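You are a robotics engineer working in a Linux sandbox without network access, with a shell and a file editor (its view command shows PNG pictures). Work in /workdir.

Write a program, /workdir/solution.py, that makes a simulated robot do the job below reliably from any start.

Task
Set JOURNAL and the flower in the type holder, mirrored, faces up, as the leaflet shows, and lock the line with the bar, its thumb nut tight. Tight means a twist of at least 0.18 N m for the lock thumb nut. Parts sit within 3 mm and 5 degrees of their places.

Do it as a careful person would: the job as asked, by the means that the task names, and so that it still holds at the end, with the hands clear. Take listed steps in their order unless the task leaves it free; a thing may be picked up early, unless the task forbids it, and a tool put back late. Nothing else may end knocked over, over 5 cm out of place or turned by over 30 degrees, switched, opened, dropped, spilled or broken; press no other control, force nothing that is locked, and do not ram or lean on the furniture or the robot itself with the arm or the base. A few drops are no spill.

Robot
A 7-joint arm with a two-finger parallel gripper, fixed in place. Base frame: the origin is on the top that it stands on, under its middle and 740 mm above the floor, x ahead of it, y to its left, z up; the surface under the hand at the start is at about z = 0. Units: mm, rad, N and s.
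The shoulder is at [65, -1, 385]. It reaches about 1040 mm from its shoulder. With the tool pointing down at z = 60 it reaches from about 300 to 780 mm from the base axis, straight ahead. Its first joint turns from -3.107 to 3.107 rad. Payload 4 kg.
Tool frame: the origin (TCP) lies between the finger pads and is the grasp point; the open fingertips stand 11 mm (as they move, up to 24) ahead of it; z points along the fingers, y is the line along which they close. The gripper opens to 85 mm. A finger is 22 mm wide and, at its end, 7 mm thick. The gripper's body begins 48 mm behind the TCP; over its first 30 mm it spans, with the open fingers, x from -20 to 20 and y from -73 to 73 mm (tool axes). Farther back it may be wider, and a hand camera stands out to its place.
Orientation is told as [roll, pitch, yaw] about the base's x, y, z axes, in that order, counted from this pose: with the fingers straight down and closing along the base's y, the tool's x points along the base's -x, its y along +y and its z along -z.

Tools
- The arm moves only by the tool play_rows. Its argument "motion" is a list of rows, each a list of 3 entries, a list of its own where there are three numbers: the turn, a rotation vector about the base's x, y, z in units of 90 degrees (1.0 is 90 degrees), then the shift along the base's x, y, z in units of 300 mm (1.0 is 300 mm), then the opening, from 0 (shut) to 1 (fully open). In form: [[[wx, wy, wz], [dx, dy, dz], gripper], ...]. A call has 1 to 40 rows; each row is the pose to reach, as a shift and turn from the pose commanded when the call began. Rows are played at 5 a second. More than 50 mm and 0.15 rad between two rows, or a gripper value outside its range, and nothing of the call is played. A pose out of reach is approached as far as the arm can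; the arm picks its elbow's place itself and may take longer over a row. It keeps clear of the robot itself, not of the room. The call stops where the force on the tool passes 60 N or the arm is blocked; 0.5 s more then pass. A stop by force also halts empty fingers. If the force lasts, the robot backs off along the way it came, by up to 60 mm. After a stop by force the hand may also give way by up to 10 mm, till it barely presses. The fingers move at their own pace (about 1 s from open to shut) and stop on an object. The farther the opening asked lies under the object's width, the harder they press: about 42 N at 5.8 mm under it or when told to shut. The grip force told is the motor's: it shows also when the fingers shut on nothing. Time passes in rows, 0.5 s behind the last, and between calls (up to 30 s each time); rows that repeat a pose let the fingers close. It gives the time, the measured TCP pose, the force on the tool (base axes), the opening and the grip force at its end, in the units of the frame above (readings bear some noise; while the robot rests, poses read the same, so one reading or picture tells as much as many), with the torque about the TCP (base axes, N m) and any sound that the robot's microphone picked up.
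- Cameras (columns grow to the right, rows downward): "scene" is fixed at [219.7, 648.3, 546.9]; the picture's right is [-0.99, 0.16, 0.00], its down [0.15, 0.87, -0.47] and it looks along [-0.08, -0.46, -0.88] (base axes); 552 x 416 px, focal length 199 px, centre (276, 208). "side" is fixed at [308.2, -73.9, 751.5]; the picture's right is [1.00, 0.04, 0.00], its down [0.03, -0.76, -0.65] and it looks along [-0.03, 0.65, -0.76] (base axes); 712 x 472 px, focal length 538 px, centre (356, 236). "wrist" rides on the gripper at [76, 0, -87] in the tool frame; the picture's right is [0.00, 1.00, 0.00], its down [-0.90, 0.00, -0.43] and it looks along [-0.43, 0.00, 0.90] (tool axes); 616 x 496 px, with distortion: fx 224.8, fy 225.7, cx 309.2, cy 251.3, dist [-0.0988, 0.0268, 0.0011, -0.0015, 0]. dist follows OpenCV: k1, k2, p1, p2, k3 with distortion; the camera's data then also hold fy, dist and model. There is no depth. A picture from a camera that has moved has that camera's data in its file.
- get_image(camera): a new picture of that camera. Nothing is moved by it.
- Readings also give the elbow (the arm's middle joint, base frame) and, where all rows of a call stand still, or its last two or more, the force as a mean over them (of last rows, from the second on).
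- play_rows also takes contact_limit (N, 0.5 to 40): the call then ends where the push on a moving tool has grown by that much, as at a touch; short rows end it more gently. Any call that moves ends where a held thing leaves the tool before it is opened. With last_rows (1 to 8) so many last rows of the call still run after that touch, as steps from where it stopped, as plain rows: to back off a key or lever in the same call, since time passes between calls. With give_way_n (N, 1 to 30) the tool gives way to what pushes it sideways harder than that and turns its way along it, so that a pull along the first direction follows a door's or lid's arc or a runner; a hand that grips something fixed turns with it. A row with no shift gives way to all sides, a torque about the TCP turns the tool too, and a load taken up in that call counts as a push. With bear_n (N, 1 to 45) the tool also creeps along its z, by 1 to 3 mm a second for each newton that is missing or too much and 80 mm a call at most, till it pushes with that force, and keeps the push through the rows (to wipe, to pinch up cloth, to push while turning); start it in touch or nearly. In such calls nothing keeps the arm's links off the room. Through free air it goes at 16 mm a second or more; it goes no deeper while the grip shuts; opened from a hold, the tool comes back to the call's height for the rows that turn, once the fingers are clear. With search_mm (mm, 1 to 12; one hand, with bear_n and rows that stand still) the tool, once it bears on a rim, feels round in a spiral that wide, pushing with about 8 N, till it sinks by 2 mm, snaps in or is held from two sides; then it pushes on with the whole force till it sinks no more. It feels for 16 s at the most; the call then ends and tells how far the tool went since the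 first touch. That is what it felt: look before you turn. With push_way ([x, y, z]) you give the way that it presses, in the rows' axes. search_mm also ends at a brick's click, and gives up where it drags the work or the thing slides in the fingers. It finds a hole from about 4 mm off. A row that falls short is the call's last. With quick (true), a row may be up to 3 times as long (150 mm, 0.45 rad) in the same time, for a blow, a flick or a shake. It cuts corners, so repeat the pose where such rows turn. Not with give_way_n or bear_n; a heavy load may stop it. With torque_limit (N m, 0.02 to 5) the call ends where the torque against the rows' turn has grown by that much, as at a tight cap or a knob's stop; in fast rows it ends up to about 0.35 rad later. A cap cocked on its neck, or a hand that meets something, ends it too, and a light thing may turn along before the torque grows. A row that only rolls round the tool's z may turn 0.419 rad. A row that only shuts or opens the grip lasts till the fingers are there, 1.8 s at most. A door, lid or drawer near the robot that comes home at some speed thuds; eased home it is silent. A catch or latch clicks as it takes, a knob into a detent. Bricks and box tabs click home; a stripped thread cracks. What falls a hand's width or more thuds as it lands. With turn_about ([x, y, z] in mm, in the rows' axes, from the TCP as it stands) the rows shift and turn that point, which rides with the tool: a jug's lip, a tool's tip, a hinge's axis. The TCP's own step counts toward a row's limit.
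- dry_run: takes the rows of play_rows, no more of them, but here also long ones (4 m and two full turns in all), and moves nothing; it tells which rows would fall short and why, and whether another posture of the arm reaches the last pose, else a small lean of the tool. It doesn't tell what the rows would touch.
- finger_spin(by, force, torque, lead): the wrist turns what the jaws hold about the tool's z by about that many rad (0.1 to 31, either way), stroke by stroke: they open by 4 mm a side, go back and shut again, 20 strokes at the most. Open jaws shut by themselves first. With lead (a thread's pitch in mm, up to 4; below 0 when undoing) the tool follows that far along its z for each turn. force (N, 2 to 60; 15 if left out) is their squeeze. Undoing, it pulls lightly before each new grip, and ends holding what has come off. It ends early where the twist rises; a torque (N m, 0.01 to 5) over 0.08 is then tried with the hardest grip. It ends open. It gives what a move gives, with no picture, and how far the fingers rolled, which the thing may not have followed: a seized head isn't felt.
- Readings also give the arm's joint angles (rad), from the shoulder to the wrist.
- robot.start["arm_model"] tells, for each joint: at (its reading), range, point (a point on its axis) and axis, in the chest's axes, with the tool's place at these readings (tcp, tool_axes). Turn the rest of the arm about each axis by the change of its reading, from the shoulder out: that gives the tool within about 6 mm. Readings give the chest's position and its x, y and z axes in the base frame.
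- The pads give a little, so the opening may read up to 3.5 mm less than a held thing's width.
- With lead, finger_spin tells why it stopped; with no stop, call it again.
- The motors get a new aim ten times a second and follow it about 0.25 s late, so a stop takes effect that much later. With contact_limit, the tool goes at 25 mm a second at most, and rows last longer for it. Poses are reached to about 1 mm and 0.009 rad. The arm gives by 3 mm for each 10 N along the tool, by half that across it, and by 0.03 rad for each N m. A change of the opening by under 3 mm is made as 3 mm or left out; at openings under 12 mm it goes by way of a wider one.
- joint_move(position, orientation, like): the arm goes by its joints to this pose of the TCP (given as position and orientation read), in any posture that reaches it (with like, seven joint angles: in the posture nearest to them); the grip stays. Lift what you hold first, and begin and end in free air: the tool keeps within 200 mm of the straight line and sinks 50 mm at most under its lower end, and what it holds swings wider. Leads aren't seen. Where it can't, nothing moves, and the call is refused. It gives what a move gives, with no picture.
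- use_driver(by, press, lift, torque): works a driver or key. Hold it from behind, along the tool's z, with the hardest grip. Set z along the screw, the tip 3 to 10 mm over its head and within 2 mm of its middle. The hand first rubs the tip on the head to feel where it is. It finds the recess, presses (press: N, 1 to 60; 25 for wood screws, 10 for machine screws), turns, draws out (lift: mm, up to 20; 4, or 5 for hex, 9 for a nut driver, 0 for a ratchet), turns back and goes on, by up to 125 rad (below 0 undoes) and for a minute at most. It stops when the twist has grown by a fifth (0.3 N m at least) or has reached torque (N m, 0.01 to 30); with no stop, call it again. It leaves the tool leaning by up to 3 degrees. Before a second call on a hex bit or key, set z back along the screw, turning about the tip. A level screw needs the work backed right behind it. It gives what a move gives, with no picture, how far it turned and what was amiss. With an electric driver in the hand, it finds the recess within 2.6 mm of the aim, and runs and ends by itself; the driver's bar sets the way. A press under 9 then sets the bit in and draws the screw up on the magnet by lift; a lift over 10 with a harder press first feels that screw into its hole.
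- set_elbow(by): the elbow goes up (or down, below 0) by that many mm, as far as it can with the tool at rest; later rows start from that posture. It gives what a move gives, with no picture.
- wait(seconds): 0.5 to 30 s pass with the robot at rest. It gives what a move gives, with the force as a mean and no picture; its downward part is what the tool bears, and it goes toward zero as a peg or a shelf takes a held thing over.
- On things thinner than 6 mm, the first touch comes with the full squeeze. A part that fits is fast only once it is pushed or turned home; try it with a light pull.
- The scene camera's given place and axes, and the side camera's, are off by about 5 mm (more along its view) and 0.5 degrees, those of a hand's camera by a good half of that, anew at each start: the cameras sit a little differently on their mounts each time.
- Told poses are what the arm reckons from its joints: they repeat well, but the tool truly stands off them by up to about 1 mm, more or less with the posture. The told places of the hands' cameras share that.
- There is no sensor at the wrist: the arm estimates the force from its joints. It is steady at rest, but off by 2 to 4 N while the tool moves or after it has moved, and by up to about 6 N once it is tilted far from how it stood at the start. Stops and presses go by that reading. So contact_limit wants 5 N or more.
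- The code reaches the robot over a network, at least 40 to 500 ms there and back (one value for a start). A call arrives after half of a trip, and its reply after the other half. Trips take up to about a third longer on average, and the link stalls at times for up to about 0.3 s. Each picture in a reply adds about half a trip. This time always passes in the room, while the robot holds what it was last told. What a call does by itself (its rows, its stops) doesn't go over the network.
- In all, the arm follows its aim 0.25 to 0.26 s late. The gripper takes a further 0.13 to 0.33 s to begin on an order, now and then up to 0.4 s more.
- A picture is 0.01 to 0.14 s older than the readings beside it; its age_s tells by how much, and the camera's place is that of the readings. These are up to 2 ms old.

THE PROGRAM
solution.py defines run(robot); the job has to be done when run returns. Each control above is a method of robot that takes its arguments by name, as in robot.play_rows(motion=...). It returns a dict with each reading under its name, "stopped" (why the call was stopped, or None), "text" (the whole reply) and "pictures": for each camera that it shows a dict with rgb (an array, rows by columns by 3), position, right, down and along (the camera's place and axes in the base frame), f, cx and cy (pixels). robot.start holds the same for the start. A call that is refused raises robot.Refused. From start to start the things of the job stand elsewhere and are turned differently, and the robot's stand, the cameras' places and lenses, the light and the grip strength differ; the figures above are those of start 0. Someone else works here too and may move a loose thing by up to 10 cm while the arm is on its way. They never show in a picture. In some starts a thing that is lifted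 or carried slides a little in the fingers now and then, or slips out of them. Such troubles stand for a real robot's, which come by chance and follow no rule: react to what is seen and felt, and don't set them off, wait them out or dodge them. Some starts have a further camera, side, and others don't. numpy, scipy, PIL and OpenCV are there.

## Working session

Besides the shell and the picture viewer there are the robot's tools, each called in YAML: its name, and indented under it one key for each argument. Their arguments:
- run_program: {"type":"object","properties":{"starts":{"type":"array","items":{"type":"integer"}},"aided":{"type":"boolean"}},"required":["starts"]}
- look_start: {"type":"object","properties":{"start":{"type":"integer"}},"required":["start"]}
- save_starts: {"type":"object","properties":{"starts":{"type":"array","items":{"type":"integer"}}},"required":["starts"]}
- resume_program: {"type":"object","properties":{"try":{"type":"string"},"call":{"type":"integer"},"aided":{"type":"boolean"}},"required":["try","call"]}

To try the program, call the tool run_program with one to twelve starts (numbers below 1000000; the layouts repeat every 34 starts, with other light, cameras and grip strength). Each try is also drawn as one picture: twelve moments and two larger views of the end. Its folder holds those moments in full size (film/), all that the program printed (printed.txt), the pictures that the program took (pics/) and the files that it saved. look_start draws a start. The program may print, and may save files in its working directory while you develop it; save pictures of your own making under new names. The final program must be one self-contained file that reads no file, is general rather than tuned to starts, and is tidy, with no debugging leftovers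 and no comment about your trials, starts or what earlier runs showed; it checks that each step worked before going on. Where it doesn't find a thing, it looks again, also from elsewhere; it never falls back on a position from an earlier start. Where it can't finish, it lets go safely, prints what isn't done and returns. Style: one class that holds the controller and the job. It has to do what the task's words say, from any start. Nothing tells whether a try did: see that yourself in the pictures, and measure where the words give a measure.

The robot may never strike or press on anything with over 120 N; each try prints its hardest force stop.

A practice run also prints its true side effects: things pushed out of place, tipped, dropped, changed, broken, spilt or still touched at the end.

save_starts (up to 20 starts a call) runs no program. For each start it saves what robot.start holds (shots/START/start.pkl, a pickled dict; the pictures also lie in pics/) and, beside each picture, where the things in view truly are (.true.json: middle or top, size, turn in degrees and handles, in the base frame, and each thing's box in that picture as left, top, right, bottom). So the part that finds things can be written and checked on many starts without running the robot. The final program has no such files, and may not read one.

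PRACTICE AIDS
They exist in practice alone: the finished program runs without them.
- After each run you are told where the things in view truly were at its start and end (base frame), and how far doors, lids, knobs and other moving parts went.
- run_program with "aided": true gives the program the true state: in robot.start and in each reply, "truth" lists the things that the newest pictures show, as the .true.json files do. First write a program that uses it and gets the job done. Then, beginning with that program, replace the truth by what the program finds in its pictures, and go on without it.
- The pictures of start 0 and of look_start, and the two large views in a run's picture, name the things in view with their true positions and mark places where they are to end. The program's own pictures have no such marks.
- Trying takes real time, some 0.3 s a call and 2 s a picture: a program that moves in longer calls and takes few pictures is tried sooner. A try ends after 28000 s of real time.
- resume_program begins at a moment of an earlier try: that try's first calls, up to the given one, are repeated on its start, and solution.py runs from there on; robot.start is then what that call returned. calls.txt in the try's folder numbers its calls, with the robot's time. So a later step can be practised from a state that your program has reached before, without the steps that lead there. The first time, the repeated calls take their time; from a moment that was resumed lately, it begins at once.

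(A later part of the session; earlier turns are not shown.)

```bash
cd /workdir && wc -l core.py && sed -n 1,420p core.py
```

```text
851 core.py
"""Sets JOURNAL and the flower in the type holder and locks the line with the bar and its thumb nut."""
from types import SimpleNamespace as Record

import cv2
import numpy as np
from scipy.ndimage import binary_opening, distance_transform_edt, map_coordinates
from scipy.optimize import least_squares
from scipy.spatial.transform import Rotation

# ---------------------------------------------------------------- poses (4 x 4, mm)


def wrap(angle):
    return (angle + np.pi) % (2 * np.pi) - np.pi


def pose(at=(0, 0, 0), turn=(0, 0, 0)):
    result = np.eye(4)
    result[:3, :3], result[:3, 3] = Rotation.from_rotvec(turn).as_matrix(), at
    return result


def shift(x=0.0, y=0.0, z=0.0):
    return pose((x, y, z))


def upright(at, yaw):
    return pose(at, (0, 0, yaw))


def hand(at, yaw, lean=0.0):
    """The tool, fingers down, its camera on the side yaw, the fingers leaning toward that side."""
    return upright(at, yaw) @ pose(turn=(0, -lean, 0)) @ pose(turn=(np.pi, 0, 0))


def apply(frame, points):
    return np.asarray(points, float) @ frame[:3, :3].T + frame[:3, 3]


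def turn_of(frame):
    return Rotation.from_matrix(frame[:3, :3]).as_rotvec()


def yaw_of(frame):
    return np.arctan2(frame[1, 0], frame[0, 0])


def distance(a, b):
    return np.linalg.norm((a - b)[:3, 3])


def raised(frame, by):
    return shift(z=by) @ frame


def blend(a, b, share):
    result = pose(turn=share * turn_of(b @ inv(a))) @ a
    result[:3, 3] = a[:3, 3] + share * (b - a)[:3, 3]
    return result


inv = np.linalg.inv
SHOULDER = np.array([60.0, 0.0, 385.0])
WRIST_BEHIND_TCP = 309.5


def bearing(point):
    return np.arctan2(point[1] - SHOULDER[1], point[0] - SHOULDER[0])


def wrist_twist(tool):
    """About the angle of the last joint with the elbow up."""
    return wrap(yaw_of(tool) - bearing(apply(tool, (0, 0, -WRIST_BEHIND_TCP))))


def stretch(tool):
    return np.linalg.norm(apply(tool, (0, 0, -WRIST_BEHIND_TCP)) - SHOULDER)


def strain(tool):
    """A cost that grows toward the ends of the arm's reach and of the last joint's range."""
    twist, far = abs(wrist_twist(tool)), stretch(tool)
    return 0.04 * twist ** 2 + 0.05 * max(0, far - 712, 280 - far) + 10 * (twist > 2.75 or not 250 < far < 730)


# ---------------------------------------------------------------- the things, in their own frames


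def box(x, y, z):
    return np.array([[a, b, c] for a in x for b in y for c in z], float)


def ring(radius, z, x=0.0, y=0.0, count=24):
    t = np.arange(count) * 2 * np.pi / count
    return np.c_[x + radius * np.cos(t), y + radius * np.sin(t), np.full(count, z)]


def arc(radius, x, y, first, last):
    return [(x + radius * np.cos(t), y + radius * np.sin(t)) for t in np.radians(np.linspace(first, last, 13))]


def type_shape(width, lines=(), dots=()):
    body = (-width / 2, width / 2), (-8.5, 8.5)
    gold = [np.vstack([ring(1.4, 23, *a, 8), ring(1.4, 23, *b, 8)]) for line in lines for a, b in zip(line, line[1:])]
    gold += [ring(radius, 23, x, y) for radius, x, y in dots]
    blobs = [(box(*body, (0, 23)), BRASS), (box(*body, (23,)), FACE)] + [(points, GOLD) for points in gold]
    return Record(size=(width, 17, 23), half=(width / 2 + 1, 9.5), level=23, weights=(0.5, 0.5, 6), blobs=blobs)


def face(shape, weights):
    return Record(half=(shape.size[0] / 2 - 0.3, 8.2), level=shape.level, weights=weights, blobs=shape.blobs)


# Pictures are compared in tints: log red/green, log green/blue and a little log brightness, against the background's.
TINT = np.array([[1, -1, 0], [0, 1, -1], [0, 0.15, 0]], np.float32).T
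WOOD, STEEL, LABEL, NAVY = (0.22, 0.08, -0.17), (-0.06, -0.15, -0.07), (0.02, 0, -0.02), (-0.22, -0.42, -0.17)
BEECH, BRASS, FACE, GOLD = (0.14, 0.1, -0.04), (0.25, 0.48, -0.11), (-0.11, -0.18, -0.11), (-0.05, 0.33, 0.08)

# The holder's x runs from the stud to the closed end; the label lies on its -y side.
HOLDER = Record(half=(128, 44), level=28, weights=(1, 1, 1), blobs=[
    (box((-119.5, 119.5), (-34.6, 34.6), (0, 28)), WOOD), (box((26, 100.3), (-31.2, -18.9), (28,)), LABEL),
    (box((-94.2, -30.3), (-15, 15), (28, 43)), STEEL), (box((-30.3, 103.2), (-15, 15), (28, 50)), STEEL)])
CASE = Record(half=(112, 95), level=11, weights=(1, 0, 0), blobs=[(box((-100, 100), (-82.5, 82.5), (0, 11)), BEECH)])
SHAPES = {
    "J": type_shape(11.1, [[(-2.55, 5.6)] + arc(3, 0.45, -2.6, 180, 360)]),
    "O": type_shape(16.4, [arc(5.7, 0, 0, 0, 180), arc(5.7, 0, 0, 180, 360)]),
    "U": type_shape(15, [[(-5, 5.7)] + arc(5, 0, -0.9, 180, 360) + [(5, 5.7)]]),
    "R": type_shape(14, [[(4.3, -5.7), (4.3, 5.5)] + arc(3, -1.3, 2.5, 90, 270) + [(4.3, -0.5)], [(-0.5, -0.5), (-4.3, -6)]]),
    "N": type_shape(15.7, [[(-5.3, 5.7), (-5.3, -5.7), (5.3, 5.7), (5.3, -5.7)]]),
    "A": type_shape(17.3, [[(-6.3, -5.9), (0, 5.5), (6.3, -5.9)], [(-4.4, -2.6), (4.4, -2.6)]]),
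    "L": type_shape(12, [[(2.6, 5.7), (2.6, -5.7), (-4.1, -5.7)]]),
    "flower": type_shape(19, dots=[(1.75, 0, 0)] + [(2.25, x, y) for x, y, _ in ring(4.9, 0, count=6)]),
    "D": type_shape(14, [[(4.4, -5.7), (4.4, 5.7)] + arc(5.7, 0.7, 0, 90, 270) + [(4.4, -5.7)]]),
    "E": type_shape(13, [[(-3.7, 5.7), (3.7, 5.7), (3.7, -5.7), (-3.7, -5.7)], [(-2.5, 0), (3.7, 0)]]),
    "T": type_shape(13, [[(-4.6, 5.7), (4.6, 5.7)], [(0, 5.7), (0, -5.7)]]),
    "bar": Record(size=(59.5, 16.6, 9), half=(37, 15), level=9, weights=(1, 1, 0.5), blobs=[
        (box((-29.75, 29.75), (-8.3, 8.3), (0, 9)), NAVY), (ring(3.3, 9, -10), (-0.05, -0.15, -0.25))]),
    "nut": Record(size=(24.5, 24.5, 12), half=(19, 19), level=12, weights=(1, 1, 0.4), blobs=[
        (ring(12.25, 12), (-0.04, -0.14, -0.03)), (ring(3.1, 12), (-0.01, -0.05, -0.22))]),
}
LINE = ["J", "O", "U", "R", "N", "A", "L", "flower"]
TYPES = LINE + ["D", "E", "T"]
# How parts look between the fingers, and in the channel, where their outlines are lost.
IN_HAND = {name: face(SHAPES[name], (0, 1, 1.5)) for name in LINE}
IN_HAND.update(bar=SHAPES["bar"], nut=Record(half=(8, 8), level=12, weights=(0, 0, 1), blobs=[(ring(3.1, 12), (0, 0, -0.2))]))
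IN_HOLDER = {name: face(SHAPES[name], (0.5, 0.5, 6)) for name in LINE}
IN_HOLDER.update(bar=SHAPES["bar"], nut=Record(half=(16, 19), level=12, weights=(1, 1, 2), blobs=[
    (box((-49, 40), (-34, 34), (-21,)), WOOD), (box((-24, 40), (-15, 15), (-21, -6)), STEEL), (box((-20, 40), (-8.3, 8.3), (0,)), NAVY),
    (ring(12.25, 12), (-0.04, -0.14, 0)), (ring(3.4, 12), (-0.04, -0.14, -0.15)), (ring(2.3, 12), (-0.04, -0.14, 0))]))
SYMMETRY = {"O": np.pi / 2, "N": np.pi, "flower": np.pi}
FLOOR, STUD, STUD_TOP = 40, -70.2, 60
SEATS = {name: shift(x, 0, FLOOR) for name, x in zip(LINE + ["bar"], (87.1, 73.3, 57.4, 42.8, 27.7, 10.9, -3.9, -19.5, STUD + 9.9))}
SEATS["nut"] = shift(STUD, 0, FLOOR + 9)
HOLDER_BOXES = [(0, (119.5, 34.6, 28)), (36.5, (66.8, 15, 50)), (-62.2, (32, 15, 43))]
CASE_BOXES = [(0, 0, (100, 82.5, 5)), (97, 0, (3, 82.5, 11)), (-97, 0, (3, 82.5, 11)), (0, 79.5, (100, 3, 11)), (0, -79.5, (100, 3, 11))]
ROBOT_BASE = [(shift(12.5, 45), (102.5, 175, 100))]
MAP_REACH, MAP_STEP = 1000, 5
CARRY_HEIGHT = 80
HOVER = shift(-25, 0, -75)

# ---------------------------------------------------------------- grasps


def tip_reach(opening):
    return np.interp(opening, (0, 25, 35, 60, 85), (24, 23.6, 22.8, 18.6, 11))


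def hand_points(opening):
    """Points all over the outside of the hand, in the tool's frame."""
    y, tip, across = opening / 2, tip_reach(opening), np.linspace(-11, 11, 5)
    fingers = [box(across, (y, y + 4, y + 7), (tip,)), box(across, (y, y + 13), tip - np.array([9, 18, 27])),
               box((-15, 0, 15), (y + 20,), (tip - 35,)), box((-18, 0, 18), (min(y + 32, 70), min(y + 43, 73)), (tip - 50, tip - 75))]
    fingers = np.vstack(fingers)
    return np.vstack([fingers, fingers * [1, -1, 1], box((-55, -20, 40, 70, 100), (-40, 0, 40), (-82, -125))])


def overhang(name, tool):
    """How far the fingers stand out beyond the face of a type that is to meet its neighbour."""
    return apply(tool, box((-11, 11), (0,), (12, 24)))[:, 0].max() - SHAPES[name].size[0] / 2


def grasps(name):
    """Ways to take an upright part, in its own frame; with those that fit it can go straight into the holder."""
    length, width, _ = SHAPES[name].size
    height = {"bar": 4, "nut": 3}.get(name, 12.5)
    for turn in degrees(0, 359, {"bar": 90, "nut": 15}.get(name, 180))[:{"bar": 4, "nut": 24}.get(name, 2)]:
        span = length if name == "bar" and abs(np.sin(turn)) > 0.5 else width
        for lean in 0.05 * np.arange(-14, 15):
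            tool, slight = hand((0, 0, 0), 0, lean), abs(lean) < 0.16
            tips = apply(tool, box((-11, 11), (0,), (tip_reach(span),)))
            low = tips[tips[:, 2].argmin()]
            x = -tips[:, 0].mean() if slight else -low[0] - 4 * np.sign(lean)
            tool = upright((0, 0, 0), turn) @ shift(x, 0, height - low[2]) @ tool
            if slight and name in LINE[1:]:
                tool = shift(-overhang(name, tool) - 1) @ tool
            fits = {"bar": slight and span == width, "nut": lean == 0}.get(name, True)
            yield Record(tool=tool, lean=lean, span=span, fits=fits)


# ---------------------------------------------------------------- pictures


def project(view, points, camera=None):
    q = apply(inv(view.camera if camera is None else camera), points)
    depth = np.maximum(q[..., 2], 0.42 * np.linalg.norm(q, axis=-1))
    x, y = q[..., 0] / depth, q[..., 1] / depth
    k1, k2, p1, p2, k3 = view.dist
    r = x * x + y * y
    gain = 1 + r * (k1 + r * (k2 + r * k3))
    bent = [x * gain + 2 * p1 * x * y + p2 * (r + 2 * x * x), y * gain + p1 * (r + 2 * y * y) + 2 * p2 * x * y]
    return np.stack(bent, -1) * view.focal + view.centre


def clear_of_hand(view, pixels):
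    u, v = pixels[..., 0], pixels[..., 1]
    return (u > 2) & (u < 613) & (v > 3) & (v < view.last_row + 0.4 * np.maximum(abs(u - 309) - 90, 0))


def flatten(view, image, plane, half, step):
    """Resamples an image onto the x-y plane of a frame; also tells which cells the camera sees."""
    x, y = np.meshgrid(*(np.arange(-round(h / step), round(h / step) + 1) * step for h in half))
    pixels = project(view, apply(plane, np.stack([x, y, 0 * x], -1))).astype(np.float32)
    return cv2.remap(image, pixels, None, cv2.INTER_CUBIC, borderMode=cv2.BORDER_REPLICATE), clear_of_hand(view, pixels)


def render(shape, eye, step):
    """How a shape, seen from the point eye, should look in the plane at its level."""
    size = np.round(np.array(shape.half) / step).astype(int)
    pattern = np.zeros((3 * (2 * size[1] + 1), 3 * (2 * size[0] + 1), 3), np.float32)
    for points, colour in shape.blobs:
        flat = eye[:2] + (points[:, :2] - eye[:2]) * ((shape.level - eye[2]) / (points[:, 2:] - eye[2]))
        corners = np.round(16 * (3 * (flat / step + size) + 1)).astype(np.int32)
        cv2.fillConvexPoly(pattern, cv2.convexHull(corners), colour, shift=4)
    return cv2.GaussianBlur(pattern, (0, 0), 2.5)[1::3, 1::3] * np.float32(shape.weights)


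def softened(view, shape, near, step):
    pixel = distance(view.camera, near) / view.focal[0]
    return cv2.GaussianBlur(view.tint, (0, 0), max(0.3, 0.4 * step / pixel)) * np.float32(shape.weights)


def match(view, shape, near, reach, step, turns, count=1):
    """The best poses of a shape within reach of the pose near, turned about its z by one of the turns."""
    image, found = softened(view, shape, near, step), []
    for turn in turns:
        frame = near @ pose(turn=(0, 0, turn))
        pattern = render(shape, (inv(frame) @ view.camera)[:3, 3], step)
        flat, seen = flatten(view, image, frame @ shift(z=shape.level), np.array(shape.half) + reach, step)
        score = cv2.matchTemplate(flat, pattern, cv2.TM_CCOEFF_NORMED)
        h, w = pattern.shape[0] // 2, pattern.shape[1] // 2
        score[cv2.blur(seen.astype(np.float32), pattern.shape[1::-1])[h:-h, w:-w] < 0.9] = -1
        for _ in range(count):
            r, c = np.unravel_index(score.argmax(), score.shape)
            found.append(Record(score=score[r, c], pose=frame @ shift((c - score.shape[1] // 2) * step, (r - score.shape[0] // 2) * step)))
            cv2.circle(score, (int(c), int(r)), min(h, w) * 2, -1, -1)
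    best = []
    for f in sorted(found, key=lambda f: -f.score):
        if len(best) < count and all(distance(f.pose, b.pose) > 2 * min(shape.half) for b in best):
            best.append(f)
    return best


def refine(views, shape, near, freedom, step=0.5):
    """Polishes a match; freedom tells by how much it may shift (mm) and turn (rad) about the middle of its top."""
    freedom = np.array(freedom, float)
    free, top = freedom > 0, near @ shift(z=shape.level)
    images = [softened(view, shape, near, step) for view in views]

    def unit(image):
        image = (image - image.mean((0, 1))).ravel().astype(float)
        return image / (np.linalg.norm(image) + 1e-9)

    def plane(x):
        change = np.zeros(6)
        change[free] = x * freedom[free]
        return top @ pose(change[:3], change[3:])

    def residuals(x):
        return np.concatenate([unit(flatten(view, image, plane(x), shape.half, step)[0]) - pattern
                               for view, image, pattern in zip(views, images, patterns)] + [0.02 * x])

    def slopes(x):
        return np.array([residuals(x + e) - residuals(x - e) for e in 0.03 * np.eye(len(x))]).T / 0.06

    x = np.zeros(free.sum())
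    for _ in range(2):
        patterns = [unit(render(shape, (inv(plane(x)) @ view.camera)[:3, 3] + (0, 0, shape.level), step)) for view in views]
        fit = least_squares(residuals, x, slopes, max_nfev=12, xtol=1e-3, ftol=1e-4)
        x = fit.x
    return Record(score=1 - fit.cost / len(views), pose=plane(x) @ shift(z=-shape.level))


def degrees(first, last, step):
    return np.radians(np.arange(first, last + step / 2, step))


def spot_holder(view):
    below = shift(*view.camera[:2, 3])
    turns = np.r_[degrees(-8, 8, 2), degrees(172, 188, 2)]
    found = [match(view, HOLDER, f.pose, 40, 2.5, turns)[0] for f in match(view, HOLDER, below, 500, 7, degrees(0, 175, 7.5), 3)]
    return max(found, key=lambda f: f.score * (250 < np.linalg.norm(f.pose[:2, 3]) < 800))


def spot_types(view, near):
    """The types that stand round the point near: name and pose, the surest first."""
    found = []
    for name in TYPES:
        for f in match(view, SHAPES[name], near, 150, 0.9, degrees(0, 345, 15), 2):
            f = refine([view], SHAPES[name], f.pose, (3, 3, 0, 0, 0, 0.3), 0.8)
            found.append((f.score, name, f.pose))
    types = {}
    for score, name, place in sorted(found, key=lambda f: -f[0]):
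        if score > 0.72 and name not in types and all(distance(place, other) > 10 for other in types.values()):
            types[name] = place
    return types


def holder_edges():
    """Points, outward normals and the sign of the change in brightness: the top's outline, the label, the screws."""
    points, normals, signs = [], [], []
    for (x0, x1), (y0, y1), z, sign in (((-119.55, 119.55), (-34.6, 34.6), 27.5, 1), ((26, 100.3), (-31.2, -18.9), 28.1, -1)):
        corners = np.array([[x0, y0, z], [x1, y0, z], [x1, y1, z], [x0, y1, z]])
        for a, b in zip(corners, np.roll(corners, -1, 0)):
            length = np.linalg.norm(b - a)
            count = int(1.3 * np.sqrt(length))
            points.append(a + np.outer(np.linspace(3, length - 3, count), (b - a) / length))
            normals.append(np.tile(np.cross(b - a, (0, 0, 1)) / length, (count, 1)))
            signs += [sign] * count
    for x, y, z in box((-107.05, 107.05), (-25, 25), (29.2,)):
        points.append(ring(3.76, z, x, y, 12))
        normals.append(ring(1, 0, count=12))
        signs += [0] * 12
    return np.vstack(points), np.vstack(normals), np.array(signs)


def find_edges(view, camera, points, normals, signs, reach):
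    """For each point the strongest edge within reach pixels along its normal: pixel, direction, whether there is one."""
    pixels = project(view, points, camera)
    along = project(view, points + 0.1 * np.cross(normals, (0, 0, 1)), camera) - pixels
    across = along[:, ::-1] * [1, -1] / np.linalg.norm(along, axis=1, keepdims=True)
    across *= np.sign(((project(view, points + normals, camera) - pixels) * across).sum(1, keepdims=True))
    steps = np.arange(-reach - 0.5, reach + 0.51, 0.25)
    u, v = np.moveaxis(pixels[:, None] + steps[:, None] * across[:, None], -1, 0)
    image = cv2.GaussianBlur(view.rgb.astype(np.float32), (0, 0), 0.5)
    profile = np.stack([map_coordinates(image[..., k], [v, u], order=3) for k in range(3)], -1)
    change, steps = profile[:, 4:] - profile[:, :-4], steps[2:-2]
    slope = np.linalg.norm(change, axis=-1) * (change[..., 1] * signs[:, None] >= 0)
    peaks = slope[:, 1:-1] * (slope[:, 1:-1] >= slope[:, :-2]) * (slope[:, 1:-1] > slope[:, 2:])
    best = (peaks * np.exp(-(steps[1:-1] / reach) ** 2)).argmax(1)
    a, b, c = (slope[np.arange(len(points)), best + k] for k in range(3))
    offset = steps[best + 1] + 0.125 * (a - c) / np.minimum(a - 2 * b + c, -1e-6)
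    return pixels + offset[:, None] * across, across, clear_of_hand(view, pixels) & (peaks.max(1) > 12)


def fit_holder(views, holder):
    """Fits the holder's pose and the error of the camera's mount to the holder's edges in views from above."""
    points, normals, signs = holder_edges()
    spread = np.r_[20, 20, 0.5, 0.1, [5] * 3, [0.008] * 3, ([0.4] * 3 + [0.001] * 3) * len(views)]

    def unpack(x):
        x = x * spread
        mount = pose(x[4:7], x[7:10])
        return holder @ upright(x[:3], x[3]), mount, [v.told @ mount @ pose(e[:3], e[3:]) for v, e in zip(views, x[10:].reshape(-1, 6))]

    def misses(x):
        frame, _, cameras = unpack(x)
        return np.concatenate([((project(v, apply(frame, points[ok]), camera) - pixels[ok]) * across[ok]).sum(1)
                               for v, camera, (pixels, across, ok) in zip(views, cameras, edges)])

    def residuals(x):
        r = misses(x) / (0.15 * reach)
        return np.r_[np.sign(r) * np.sqrt(2 * np.log1p(r * r / 2)), x]

    x = np.zeros(len(spread))
    for reach in (18, 9, 4, 2.5, 1.5):
        frame, _, cameras = unpack(x)
        edges = [find_edges(v, camera, apply(frame, points), normals @ frame[:3, :3].T, signs, reach) for v, camera in zip(views, cameras)]
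        for _, _, ok in edges:
            ok &= (signs > 0) | (reach < 5)
        x = least_squares(residuals, x, max_nfev=10).x
    frame, mount, _ = unpack(x)
    return frame, mount, (abs(misses(x)) < 0.6).sum() / (len(views) * len(points))


class Failure(Exception):
    """The job cannot go on."""


class Slip(Exception):
    """The part has left the fingers."""


class Typesetter:
    def __init__(self, robot):
        self.robot = robot
        self.reading = robot.start
        self.tool = self.measured()
        self.grip = 1.0
        self.mount_error = np.eye(4)
        self.mount = np.eye(4)
        self.pictures = 0
        self.holder = self.case = self.held = None
        self.places = {}
        self.done = []
        self.bare = np.zeros((2 * MAP_REACH // MAP_STEP + 1,) * 2, bool)
        self.seen = self.bare.copy()

    # ------------------------------------------------------------ moving and looking

    def measured(self):
        turn = Rotation.from_euler("xyz", self.reading["orientation"]).as_rotvec()
        return pose(self.reading["position"], turn) @ pose(turn=(0, np.pi, 0))

    def rows(self, poses, grip):
        return [[list(turn_of(p @ inv(self.tool)) / (np.pi / 2)), list((p - self.tool)[:3, 3] / 300), grip] for p in poses]

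    def path(self, goals, step):
        """Poses from the tool through the goals; the hand turns the way that keeps the last joint off its ends."""
        poses, start = [], self.tool
        for goal in goals:
```

```bash
cd /workdir && sed -n 420,900p core.py
```

```text
        for goal in goals:
            swing = wrist_twist(goal) - wrist_twist(start)
            spin = swing + wrap(yaw_of(goal) - yaw_of(start) - swing)
            unspun = goal.copy()
            unspun[:3, :3] = (upright((0, 0, 0), -spin) @ goal)[:3, :3]
            angle = np.hypot(spin, np.linalg.norm(turn_of(unspun @ inv(start))))
            count = int(max(distance(goal, start) / step, angle / 0.135)) + 1
            for share in np.arange(1, count + 1) / count:
                p = blend(start, unspun, share)
                p[:3, :3] = (upright((0, 0, 0), share * spin) @ p)[:3, :3]
                poses.append(p)
            start = goal
        return poses

    def move(self, *goals, step=45, grip=None, **options):
        """Moves through the goals and tells whether the tool got there."""
        self.grip = self.grip if grip is None else grip
        poses = self.path(goals, step) + [goals[-1]]
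        while poses:
            part, poses = poses[:40], poses[40:]
            self.reading = self.robot.play_rows(motion=self.rows(part, self.grip), **options)
            if self.reading["stopped"] or "out of reach" in self.reading["text"]:
                self.tool = self.measured()
                return False
            self.tool = part[-1]
        return True

    def travel(self, *goals, **options):
        """A move through free air; where the elbow meets the robot's own stand, it is swung aside."""
        for _ in range(3):
            if self.move(*goals, **options) or distance(self.tool, goals[-1]) < 2:
                self.tool = blend(self.tool, self.measured(), 0.25)
                return True
            if "robot's body" not in self.reading["text"]:
                break
            self.reading = self.robot.set_elbow(by=-30)
            self.tool = self.measured()
            goals = goals[int(np.argmin([distance(g, self.tool) for g in goals])):]
        return False

    def feel(self, goal, step=3):
        """A slow move that ends at a touch; tells whether there was one."""
        return not self.move(goal, step=step, contact_limit=6.5)

        self.move(self.tool, grip=min(opening / 85, 1))

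    def reachable(self, *goals):
        poses = self.path(goals, 60)
        return "every row is in reach" in self.robot.dry_run(motion=self.rows(poses[::-(len(poses) // 40 + 1)][::-1], self.grip))["text"]

    def look(self, between_fingers=False):
        picture = self.robot.get_image(camera="wrist")["pictures"]["wrist"]
        axes = Rotation.from_matrix(np.array([picture[k] for k in ("right", "down", "along")]).T)
        told = pose(picture["position"], axes.as_rotvec())
        self.pictures += 1
        self.mount = blend(self.mount, inv(self.measured()) @ told, 1 / self.pictures)
        return Record(rgb=picture["rgb"], tint=np.log(picture["rgb"].astype(np.float32) + 12) @ TINT, told=told,
                      camera=told @ self.mount_error, tool=told @ inv(self.mount), last_row=400 if between_fingers else 272, dist=picture["dist"],
                      focal=np.array([picture["f"], picture["fy"]]), centre=np.array([picture["cx"], picture["cy"]]))

    def over(self, point, height, yaw=None, ahead=76):
        """A pose at that height with the point in front of the fingers, leaning as far as the arm's reach needs."""
        yaw = bearing(point) if yaw is None else yaw
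        for lean in sorted(np.arange(-0.7, 0.71, 0.05), key=abs):
            tool = hand(point, yaw, lean) @ shift(-ahead, 0, -height)
            if 275 < stretch(tool) < 715:
                return tool
        return hand(point, yaw) @ shift(-ahead, 0, -height)

    # ------------------------------------------------------------ the holder

    def locate_holder(self):
        """Looks round from close to the base, clear of the walls, then measures the holder and the camera's mount."""
        side = bearing(self.tool[:3, 3])
        joint = self.reading["joint angles"][6]
        self.travel(upright(self.tool[:3, 3], -np.sign(joint)) @ pose(turn=turn_of(self.tool)))
        for swing, yaw in ((0, 0), (0, 0.9), (0, -0.9), (-0.5, -0.9), (0.5, 0.9), (-1.0, -0.9), (1.0, 0.9)):
            at = apply(upright(SHOULDER * [1, 1, 0], side + swing), (340, 0, 320))
            self.travel(hand(at, side + swing + yaw, 0.2))
            found = spot_holder(self.look())
            if found.score > 0.72 and self.measure_holder(found.pose):
                return
        raise Failure("the type holder was not found")

    def measure_holder(self, holder):
        yaw = yaw_of(holder)
        yaw += np.pi * (abs(wrap(yaw - bearing(holder[:3, 3]))) > 1.7)
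        twist = wrap(yaw - bearing(holder[:3, 3]))
        self.travel(hand(holder[:3, 3], yaw) @ shift(-50, 0, -300))
        overview = self.look()
        found = spot_holder(overview)
        if found.score < 0.75 or distance(found.pose, holder) > 40:
            return False
        holder, views = match(overview, HOLDER, found.pose, 6, 1.2, degrees(-2, 2, 0.5))[0].pose, []
        for turn, back, height in ((0, 55, 190), (1.5, 76, 140), (1.5, 76, 110), (-1.5, 76, 110)):
            turn = np.clip(turn, -2.2 - twist, 2.2 - twist)
            self.travel(hand(apply(holder, (0, -8, 0)), yaw + turn) @ shift(-back, 0, -height))
            views.append(self.look())
        holder, mount_error, agreement = fit_holder(views, holder)
        if agreement < 0.7:
            return False
        self.holder, self.mount_error, self.work_yaw = holder, mount_error, yaw
        overview.camera = overview.told @ mount_error
        beside = flatten(overview, overview.tint, holder, (160, 80), 5)[0]
        self.table = np.median(beside[np.r_[:5, -5:0]], (0, 1))
        self.take_stock(overview)
        return True

    # ------------------------------------------------------------ what lies where

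    def in_channel(self, place):
        return all(abs((inv(self.holder) @ place)[:2, 3]) < (94, 5))

    def level(self, place):
        """The height of what a thing at that place stands on."""
        if all(abs((inv(self.holder) @ place)[:2, 3]) < (119.5, 34.6)):
            return self.holder[2, 3] + (FLOOR if self.in_channel(place) else 28)
        return 5 * (self.case is not None and all(abs((inv(self.case) @ place)[:2, 3]) < (100, 82.5)))

    def note(self, name, place):
        """Keeps a part's place; a type that looks the same when turned is taken to stand as it did, or as the others do."""
        yaw = yaw_of(place)
        if name in SYMMETRY:
            like = self.places.get(name, next((self.places[n] for n in "DET" if n in self.places), self.holder))
            yaw += SYMMETRY[name] * np.round(wrap(yaw_of(like) - yaw) / SYMMETRY[name])
        if name == "O" and self.in_channel(place):
            yaw = yaw_of(self.holder)
        self.places[name] = upright(place[:3, 3], yaw)

    def take_stock(self, view):
        """Notes the bare table in a view from high up, and the bar and the nut if they are still missing."""
        flat, seen = flatten(view, cv2.GaussianBlur(view.tint, (0, 0), 1.5), np.eye(4), (MAP_REACH,) * 2, MAP_STEP)
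        self.seen |= seen
        self.bare |= binary_opening(seen & (abs(flat - self.table)[..., :2].max(-1) < 0.035), np.ones((5, 5)))
        for name, turns in (("bar", degrees(0, 170, 10)), ("nut", [0])):
            if name not in self.places:
                found = match(view, SHAPES[name], shift(*view.camera[:2, 3]), 420, 2, turns)[0]
                if found.score > 0.82:
                    self.note(name, found.pose)

    def look_for_case(self):
        for turn in (0, 0.9, -0.9, 2, -2):
            centre = self.holder @ upright((0, 0, 0), turn) @ shift(250)
            toward = wrap(yaw_of(centre) - self.work_yaw)
            if abs(toward) < 1.5:
                self.travel(hand(apply(centre, (-150, 0, 290)), yaw_of(centre), 0.3))
            else:
                self.travel(hand(apply(centre, (-150, 0, 290)), yaw_of(centre) + np.pi))
            view = self.look()
            self.take_stock(view)
            found = match(view, CASE, centre @ shift(z=-centre[2, 3]), 250, 5, degrees(0, 175, 5))[0]
            if found.score > 0.64:
                self.case = refine([view], CASE, found.pose, (5, 5, 0, 0, 0, 0.1), 2).pose
                return

    def search(self, name):
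        """Looks for a part round its last place, then all over the work area."""
        last = self.places.get(name)
        self.travel(raised(self.tool, max(0, 150 - self.tool[2, 3])))
        if name in LINE:
            self.look_for_case()
        inward = SHOULDER + 300 * (self.holder[:3, 3] - SHOULDER) * [1, 1, 0] / np.linalg.norm((self.holder[:3, 3] - SHOULDER)[:2])
        points = [self.case if name in LINE else None, last, shift(*inward), self.holder @ shift(60), self.holder @ shift(-100, -130)]
        for turn in (0, 1.2, -1.2):
            for point in (p[:3, 3] * [1, 1, 0] for p in points if p is not None):
                tool = self.over(point, 175 if name in LINE else 240, bearing(point) + turn, 35)
                if not self.reachable(tool) or not self.travel(tool):
                    continue
                view = self.look()
                if name in LINE:
                    self.take_stock(view)
                    types = spot_types(view, shift(*point[:2], self.level(shift(*point))))
                    for other in sorted(types, key=lambda n: n in SYMMETRY):
                        if other == name or other not in self.done:
                            self.note(other, types[other])
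                    if name in types:
                        return
                else:
                    self.places.pop(name, None)
                    self.take_stock(view)
                    if name in self.places:
                        return
        raise Failure(f"the {name} was not found")

    def sight(self, name):
        """Measures a part that should lie just below the hand; tells whether it does."""
        view, near = self.look(between_fingers=True), self.places[name].copy()
        near[2, 3], shape = self.level(near), (IN_HOLDER if self.in_channel(near) else SHAPES)[name]
        if name == "nut" and self.in_channel(near):
            near = self.holder @ SEATS[name]
        found = match(view, shape, near, 14, 0.7, [0] if name == "nut" else degrees(-24, 24, 8))[0]
        ways = [found.pose @ upright((0, 0, 0), turn) for turn in ((0, np.pi) if name == "bar" else (0,))]
        found = max((refine([view], shape, way, (3, 3, 0, 0, 0, 0.3 * (name != "nut"))) for way in ways), key=lambda f: f.score)
        if found.score > 0.72:
            self.note(name, found.pose)
        return found.score > 0.72

    def seated(self, name):
        off = inv(self.holder @ SEATS[name]) @ self.places[name]
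        return np.linalg.norm(off[:3, 3]) < 1.2 and (name == "nut" or abs(yaw_of(off)) < 0.07)

    # ------------------------------------------------------------ planning

    def obstacles(self, but):
        """Boxes (frame, half sizes) round all that is known to stand on the table."""
        boxes = ROBOT_BASE + [(self.holder @ shift(x), half) for x, half in HOLDER_BOXES]
        boxes += [(self.case @ shift(x, y), half) for x, y, half in CASE_BOXES if self.case is not None]
        return boxes + [(place, np.multiply(SHAPES[name].size, (0.5, 0.5, 1))) for name, place in self.places.items() if name != but]

    def crowding(self, name):
        """A function that rates how near the hand comes to other things; unknown ones are taken to rise steeply."""
        boxes = [(inv(frame), half) for frame, half in self.obstacles(name)]
        known = np.zeros(self.bare.shape, np.uint8)
        for frame, (x, y, _) in self.obstacles(None):
            corners = apply(frame, box((-x - 20, x + 20), (-y - 20, y + 20), (0,)))
            cv2.fillConvexPoly(known, cv2.convexHull(self.cells(corners)), 1)
        unknown = binary_opening(self.seen & ~self.bare & (known == 0), np.ones((5, 5)))
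        heights = 2 * MAP_STEP * (distance_transform_edt(unknown) - distance_transform_edt(~unknown) + 2)

        def rate(tool, opening):
            points = apply(tool, hand_points(opening))
            gaps = np.array([np.linalg.norm(np.maximum(abs(apply(frame, points)) - half, 0), axis=1).min() for frame, half in boxes])
            column, row = self.cells(points).T
            return (0.04 * np.maximum(6 - gaps, 0) ** 2 + 5 * (gaps < 0.3)).sum() + 0.04 * max(0, (heights[row, column] - points[:, 2]).max())

        return rate

    @staticmethod
    def cells(points):
        return np.round((np.clip(points[:, :2], -MAP_REACH, MAP_REACH) + MAP_REACH) / MAP_STEP).astype(np.int32)

    def plan(self, name, failed):
        """The easiest grasp that the arm can reach, other than those that failed."""
        place, crowding, options = self.places[name], self.crowding(name), []
        for grasp in grasps(name):
            tool = place @ grasp.tool
            in_holder = 0 if name == "nut" else strain(self.holder @ SEATS[name] @ grasp.tool)
            grasp.fits = grasp.fits and in_holder < 2
            cost = 2 * abs(grasp.lean) + strain(tool) + strain(tool @ HOVER) + (in_holder if grasp.fits else 1.5)
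            if cost < 10:
                cost += sum(np.linalg.norm(turn_of(tool @ inv(other))) < 0.2 and distance(tool, other) < 20 for other in failed)
                options.append((cost + crowding(tool, grasp.span + 16), grasp))
        options = [grasp for _, grasp in sorted(options, key=lambda option: option[0])]
        if not options:
            raise Failure(f"the {name} is out of reach")
        return next((g for g in options[:40] if self.reachable(place @ g.tool @ HOVER, place @ g.tool)), options[0])

    def free_spot(self, name):
        """A pose on bare table, near the held part, from which it can be taken with the hand upright."""
        now = self.tool @ self.held
        room = MAP_STEP * distance_transform_edt(self.bare)
        y, x = np.indices(room.shape) * MAP_STEP - MAP_REACH
        for other, place in self.places.items():
            if other != name:
                room = np.minimum(room, np.hypot(x - place[0, 3], y - place[1, 3]) - 30)
        cost = np.hypot(x - now[0, 3], y - now[1, 3]) + 8 * np.maximum(90 - room, 0) + 10 * np.maximum(abs(np.hypot(x - SHOULDER[0], y) - 450) - 80, 0)
        at = (x.flat[cost.argmin()], y.flat[cost.argmin()], 0)
        handy = bearing(at) + yaw_of(self.holder) - self.work_yaw
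        spots = [upright(at, handy + turn) for turn in degrees(-180, 165, 15)]
        return min(spots, key=lambda s: strain(s @ inv(self.held)) + 0.15 * (name != "nut") * wrap(yaw_of(s) - handy) ** 2)

    # ------------------------------------------------------------ handling

    def pick(self, name, grasp):
        """Takes the part below the hand; tells whether it is held."""
        tool = self.places[name] @ grasp.tool
        if not self.feel(tool @ shift(z=-40), 20) and not self.feel(tool, 5):
            self.set_grip(0)
            if -3.5 < self.reading["opening"] - grasp.span < 1.5:
                self.held, self.span = inv(grasp.tool), grasp.span
                return True
            self.set_grip(grasp.span + 16)
        self.move(self.tool @ shift(z=-70))
        return False

    def put(self, place):
        """The pose of the tool that brings the held part to a place."""
        return place @ inv(self.held)

    def carry(self, place, height=CARRY_HEIGHT):
        """Lifts the held part clear and takes it above a place, down to that height."""
        lift = max(0, CARRY_HEIGHT - (self.tool @ self.held)[2, 3])
        above = [raised(self.put(place), z - place[2, 3]) for z in (CARRY_HEIGHT, height)]
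        arrived = self.travel(raised(self.tool, lift), *above, step=30)
        self.check_hold()
        if not arrived:
            raise Failure("the way to the holder is blocked")

    def check_hold(self):
        if self.reading["opening"] < self.span - 5:
            raise Slip

    def gauge(self, name, level=None):
        """Measures how the part sits in the fingers; level is the height of its foot, where a touch has told that."""
        view, shape = self.look(between_fingers=True), IN_HAND[name]
        near = view.tool @ self.held
        near[2, 3] = near[2, 3] if level is None else level
        found = refine([view], shape, match(view, shape, near, 8, 0.5, [0])[0].pose, (3, 1, 0, 0, 0, 0), 0.4)
        if found.score > 0.6:
            self.held[[0, 2], 3] = (inv(view.tool) @ found.pose)[[0, 2], 3]

    def lower(self, place, beyond=3):
        """Lowers the held part at a place until it touches; gives how far above the place it stopped."""
        self.feel(raised(self.put(place), -beyond))
        self.check_hold()
        height = (self.measured() @ self.held)[2, 3] - place[2, 3]
        self.move(raised(self.put(place), height + 0.2))
        return height

    def let_go(self, name):
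        self.note(name, self.tool @ self.held)
        self.set_grip(self.span + 10)
        self.held = None
        self.move(self.tool @ shift(z=-25), raised(self.tool @ shift(z=-25), 50))

    def stage(self, name):
        """Puts the held part down where it can be taken in a better way."""
        spot = self.free_spot(name)
        self.carry(spot, 25)
        self.lower(spot)
        self.let_go(name)

    def set_type(self, name):
        """Stands the held type in the channel and slides it up to the line, as far as the fingers allow."""
        seat = self.holder @ SEATS[name]

        def short():
            out = overhang(name, inv(self.held))
            return out + 0.7 if out > 0.2 and name != LINE[0] else 0

        off = inv(self.holder) @ self.places[name]
        if not self.in_channel(self.places[name]) or abs(yaw_of(off)) > 0.2 or off[0, 3] < STUD:
            self.carry(seat @ shift(-short() - 8), 70)
            self.gauge(name)
            for side in (0, 1.5, -1.5):
                entry = seat @ shift(-short() - 8, side)
                self.move(raised(self.put(entry), 16))
                if self.lower(entry) < 7:
                    break
        self.gauge(name, seat[2, 3])
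        self.feel(raised(self.put(seat @ shift(-short())), 0.4), 2)
        self.check_hold()
        self.let_go(name)

    def set_bar(self):
        """Lowers the held bar over the stud."""
        seat = self.holder @ SEATS["bar"]
        self.carry(seat, STUD_TOP + 7)
        self.gauge("bar")
        for off in ((0, 0), (0, 0), (1, 0), (-1, 0), (0, 1), (0, -1)):
            self.move(raised(self.put(seat @ shift(*off)), STUD_TOP + 5 - FLOOR))
            if self.lower(seat @ shift(*off)) < 6:
                break
            self.gauge("bar", self.holder[2, 3] + STUD_TOP)
        self.let_go("bar")

    def set_nut(self):
        """Brings the held nut onto the tip of the stud and screws it down."""
        self.held = self.held @ upright((0, 0, 0), yaw_of(self.tool) - yaw_of(self.tool @ self.held))
        tip = upright(apply(self.holder, (STUD, 0, STUD_TOP)), self.work_yaw)
        self.carry(tip, STUD_TOP + 9)
        self.gauge("nut")
        for _ in range(3):
            self.move(raised(self.put(tip), 4))
            if self.lower(tip, 7) < -1.5:
                break
            self.gauge("nut", tip[2, 3])
        self.screw(self.tool)

    def screw(self, tool):
        self.held = None
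        for _ in range(10):
            self.reading = self.robot.finger_spin(by=12.6, force=15, torque=0.3, lead=1.25)
            self.tool, self.grip = self.measured(), min(self.reading["opening"] / 85, 1)
            self.tight = "rose to the torque" in (self.reading["stopped"] or "")
            if self.tight:
                break
            self.move(hand((*tool[:2, 3], self.holder[2, 3] + FLOOR + 38), yaw_of(tool)), grip=0.5)
        self.places["nut"] = self.holder @ SEATS["nut"]
        self.set_grip(42)
        self.move(raised(self.tool, 75))

    # ------------------------------------------------------------ the job

    def set_part(self, name):
        """Looks at a part and handles it, until it is seen in its seat."""
        failed = []
        for _ in range(12):
            if name not in self.places:
                self.search(name)
            expected, grasp = self.places[name], self.plan(name, failed)
            if not self.travel(expected @ grasp.tool @ HOVER, grip=(grasp.span + 16) / 85):
                failed.append(expected @ grasp.tool)
                continue
            if not self.sight(name):
                self.search(name)
                continue
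            if self.seated(name):
                return
            if distance(expected, self.places[name]) > 6 or abs(yaw_of(inv(expected) @ self.places[name])) > 0.2:
                continue
            if not self.pick(name, grasp):
                failed.append(expected @ grasp.tool)
                continue
            try:
                if not grasp.fits:
                    self.stage(name)
                elif name == "bar":
                    self.set_bar()
                elif name == "nut":
                    self.set_nut()
                else:
                    self.set_type(name)
            except Slip:
                self.places[name], self.held = upright(self.tool[:3, 3], yaw_of(self.tool @ self.held)), None
                self.search(name)
        raise Failure(f"the {name} could not be seated")

    def run(self):
        try:
            self.locate_holder()
            for name in LINE + ["bar", "nut"]:
                self.set_part(name)
                self.done.append(name)
        except Failure as failure:
            print(f"Not finished: {failure}. Not in place: {', '.join(n for n in SEATS if n not in self.done)}.")
        self.travel(raised(self.tool, max(0, 220 - self.tool[2, 3])))


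def run(robot):
    Typesetter(robot).run()
```

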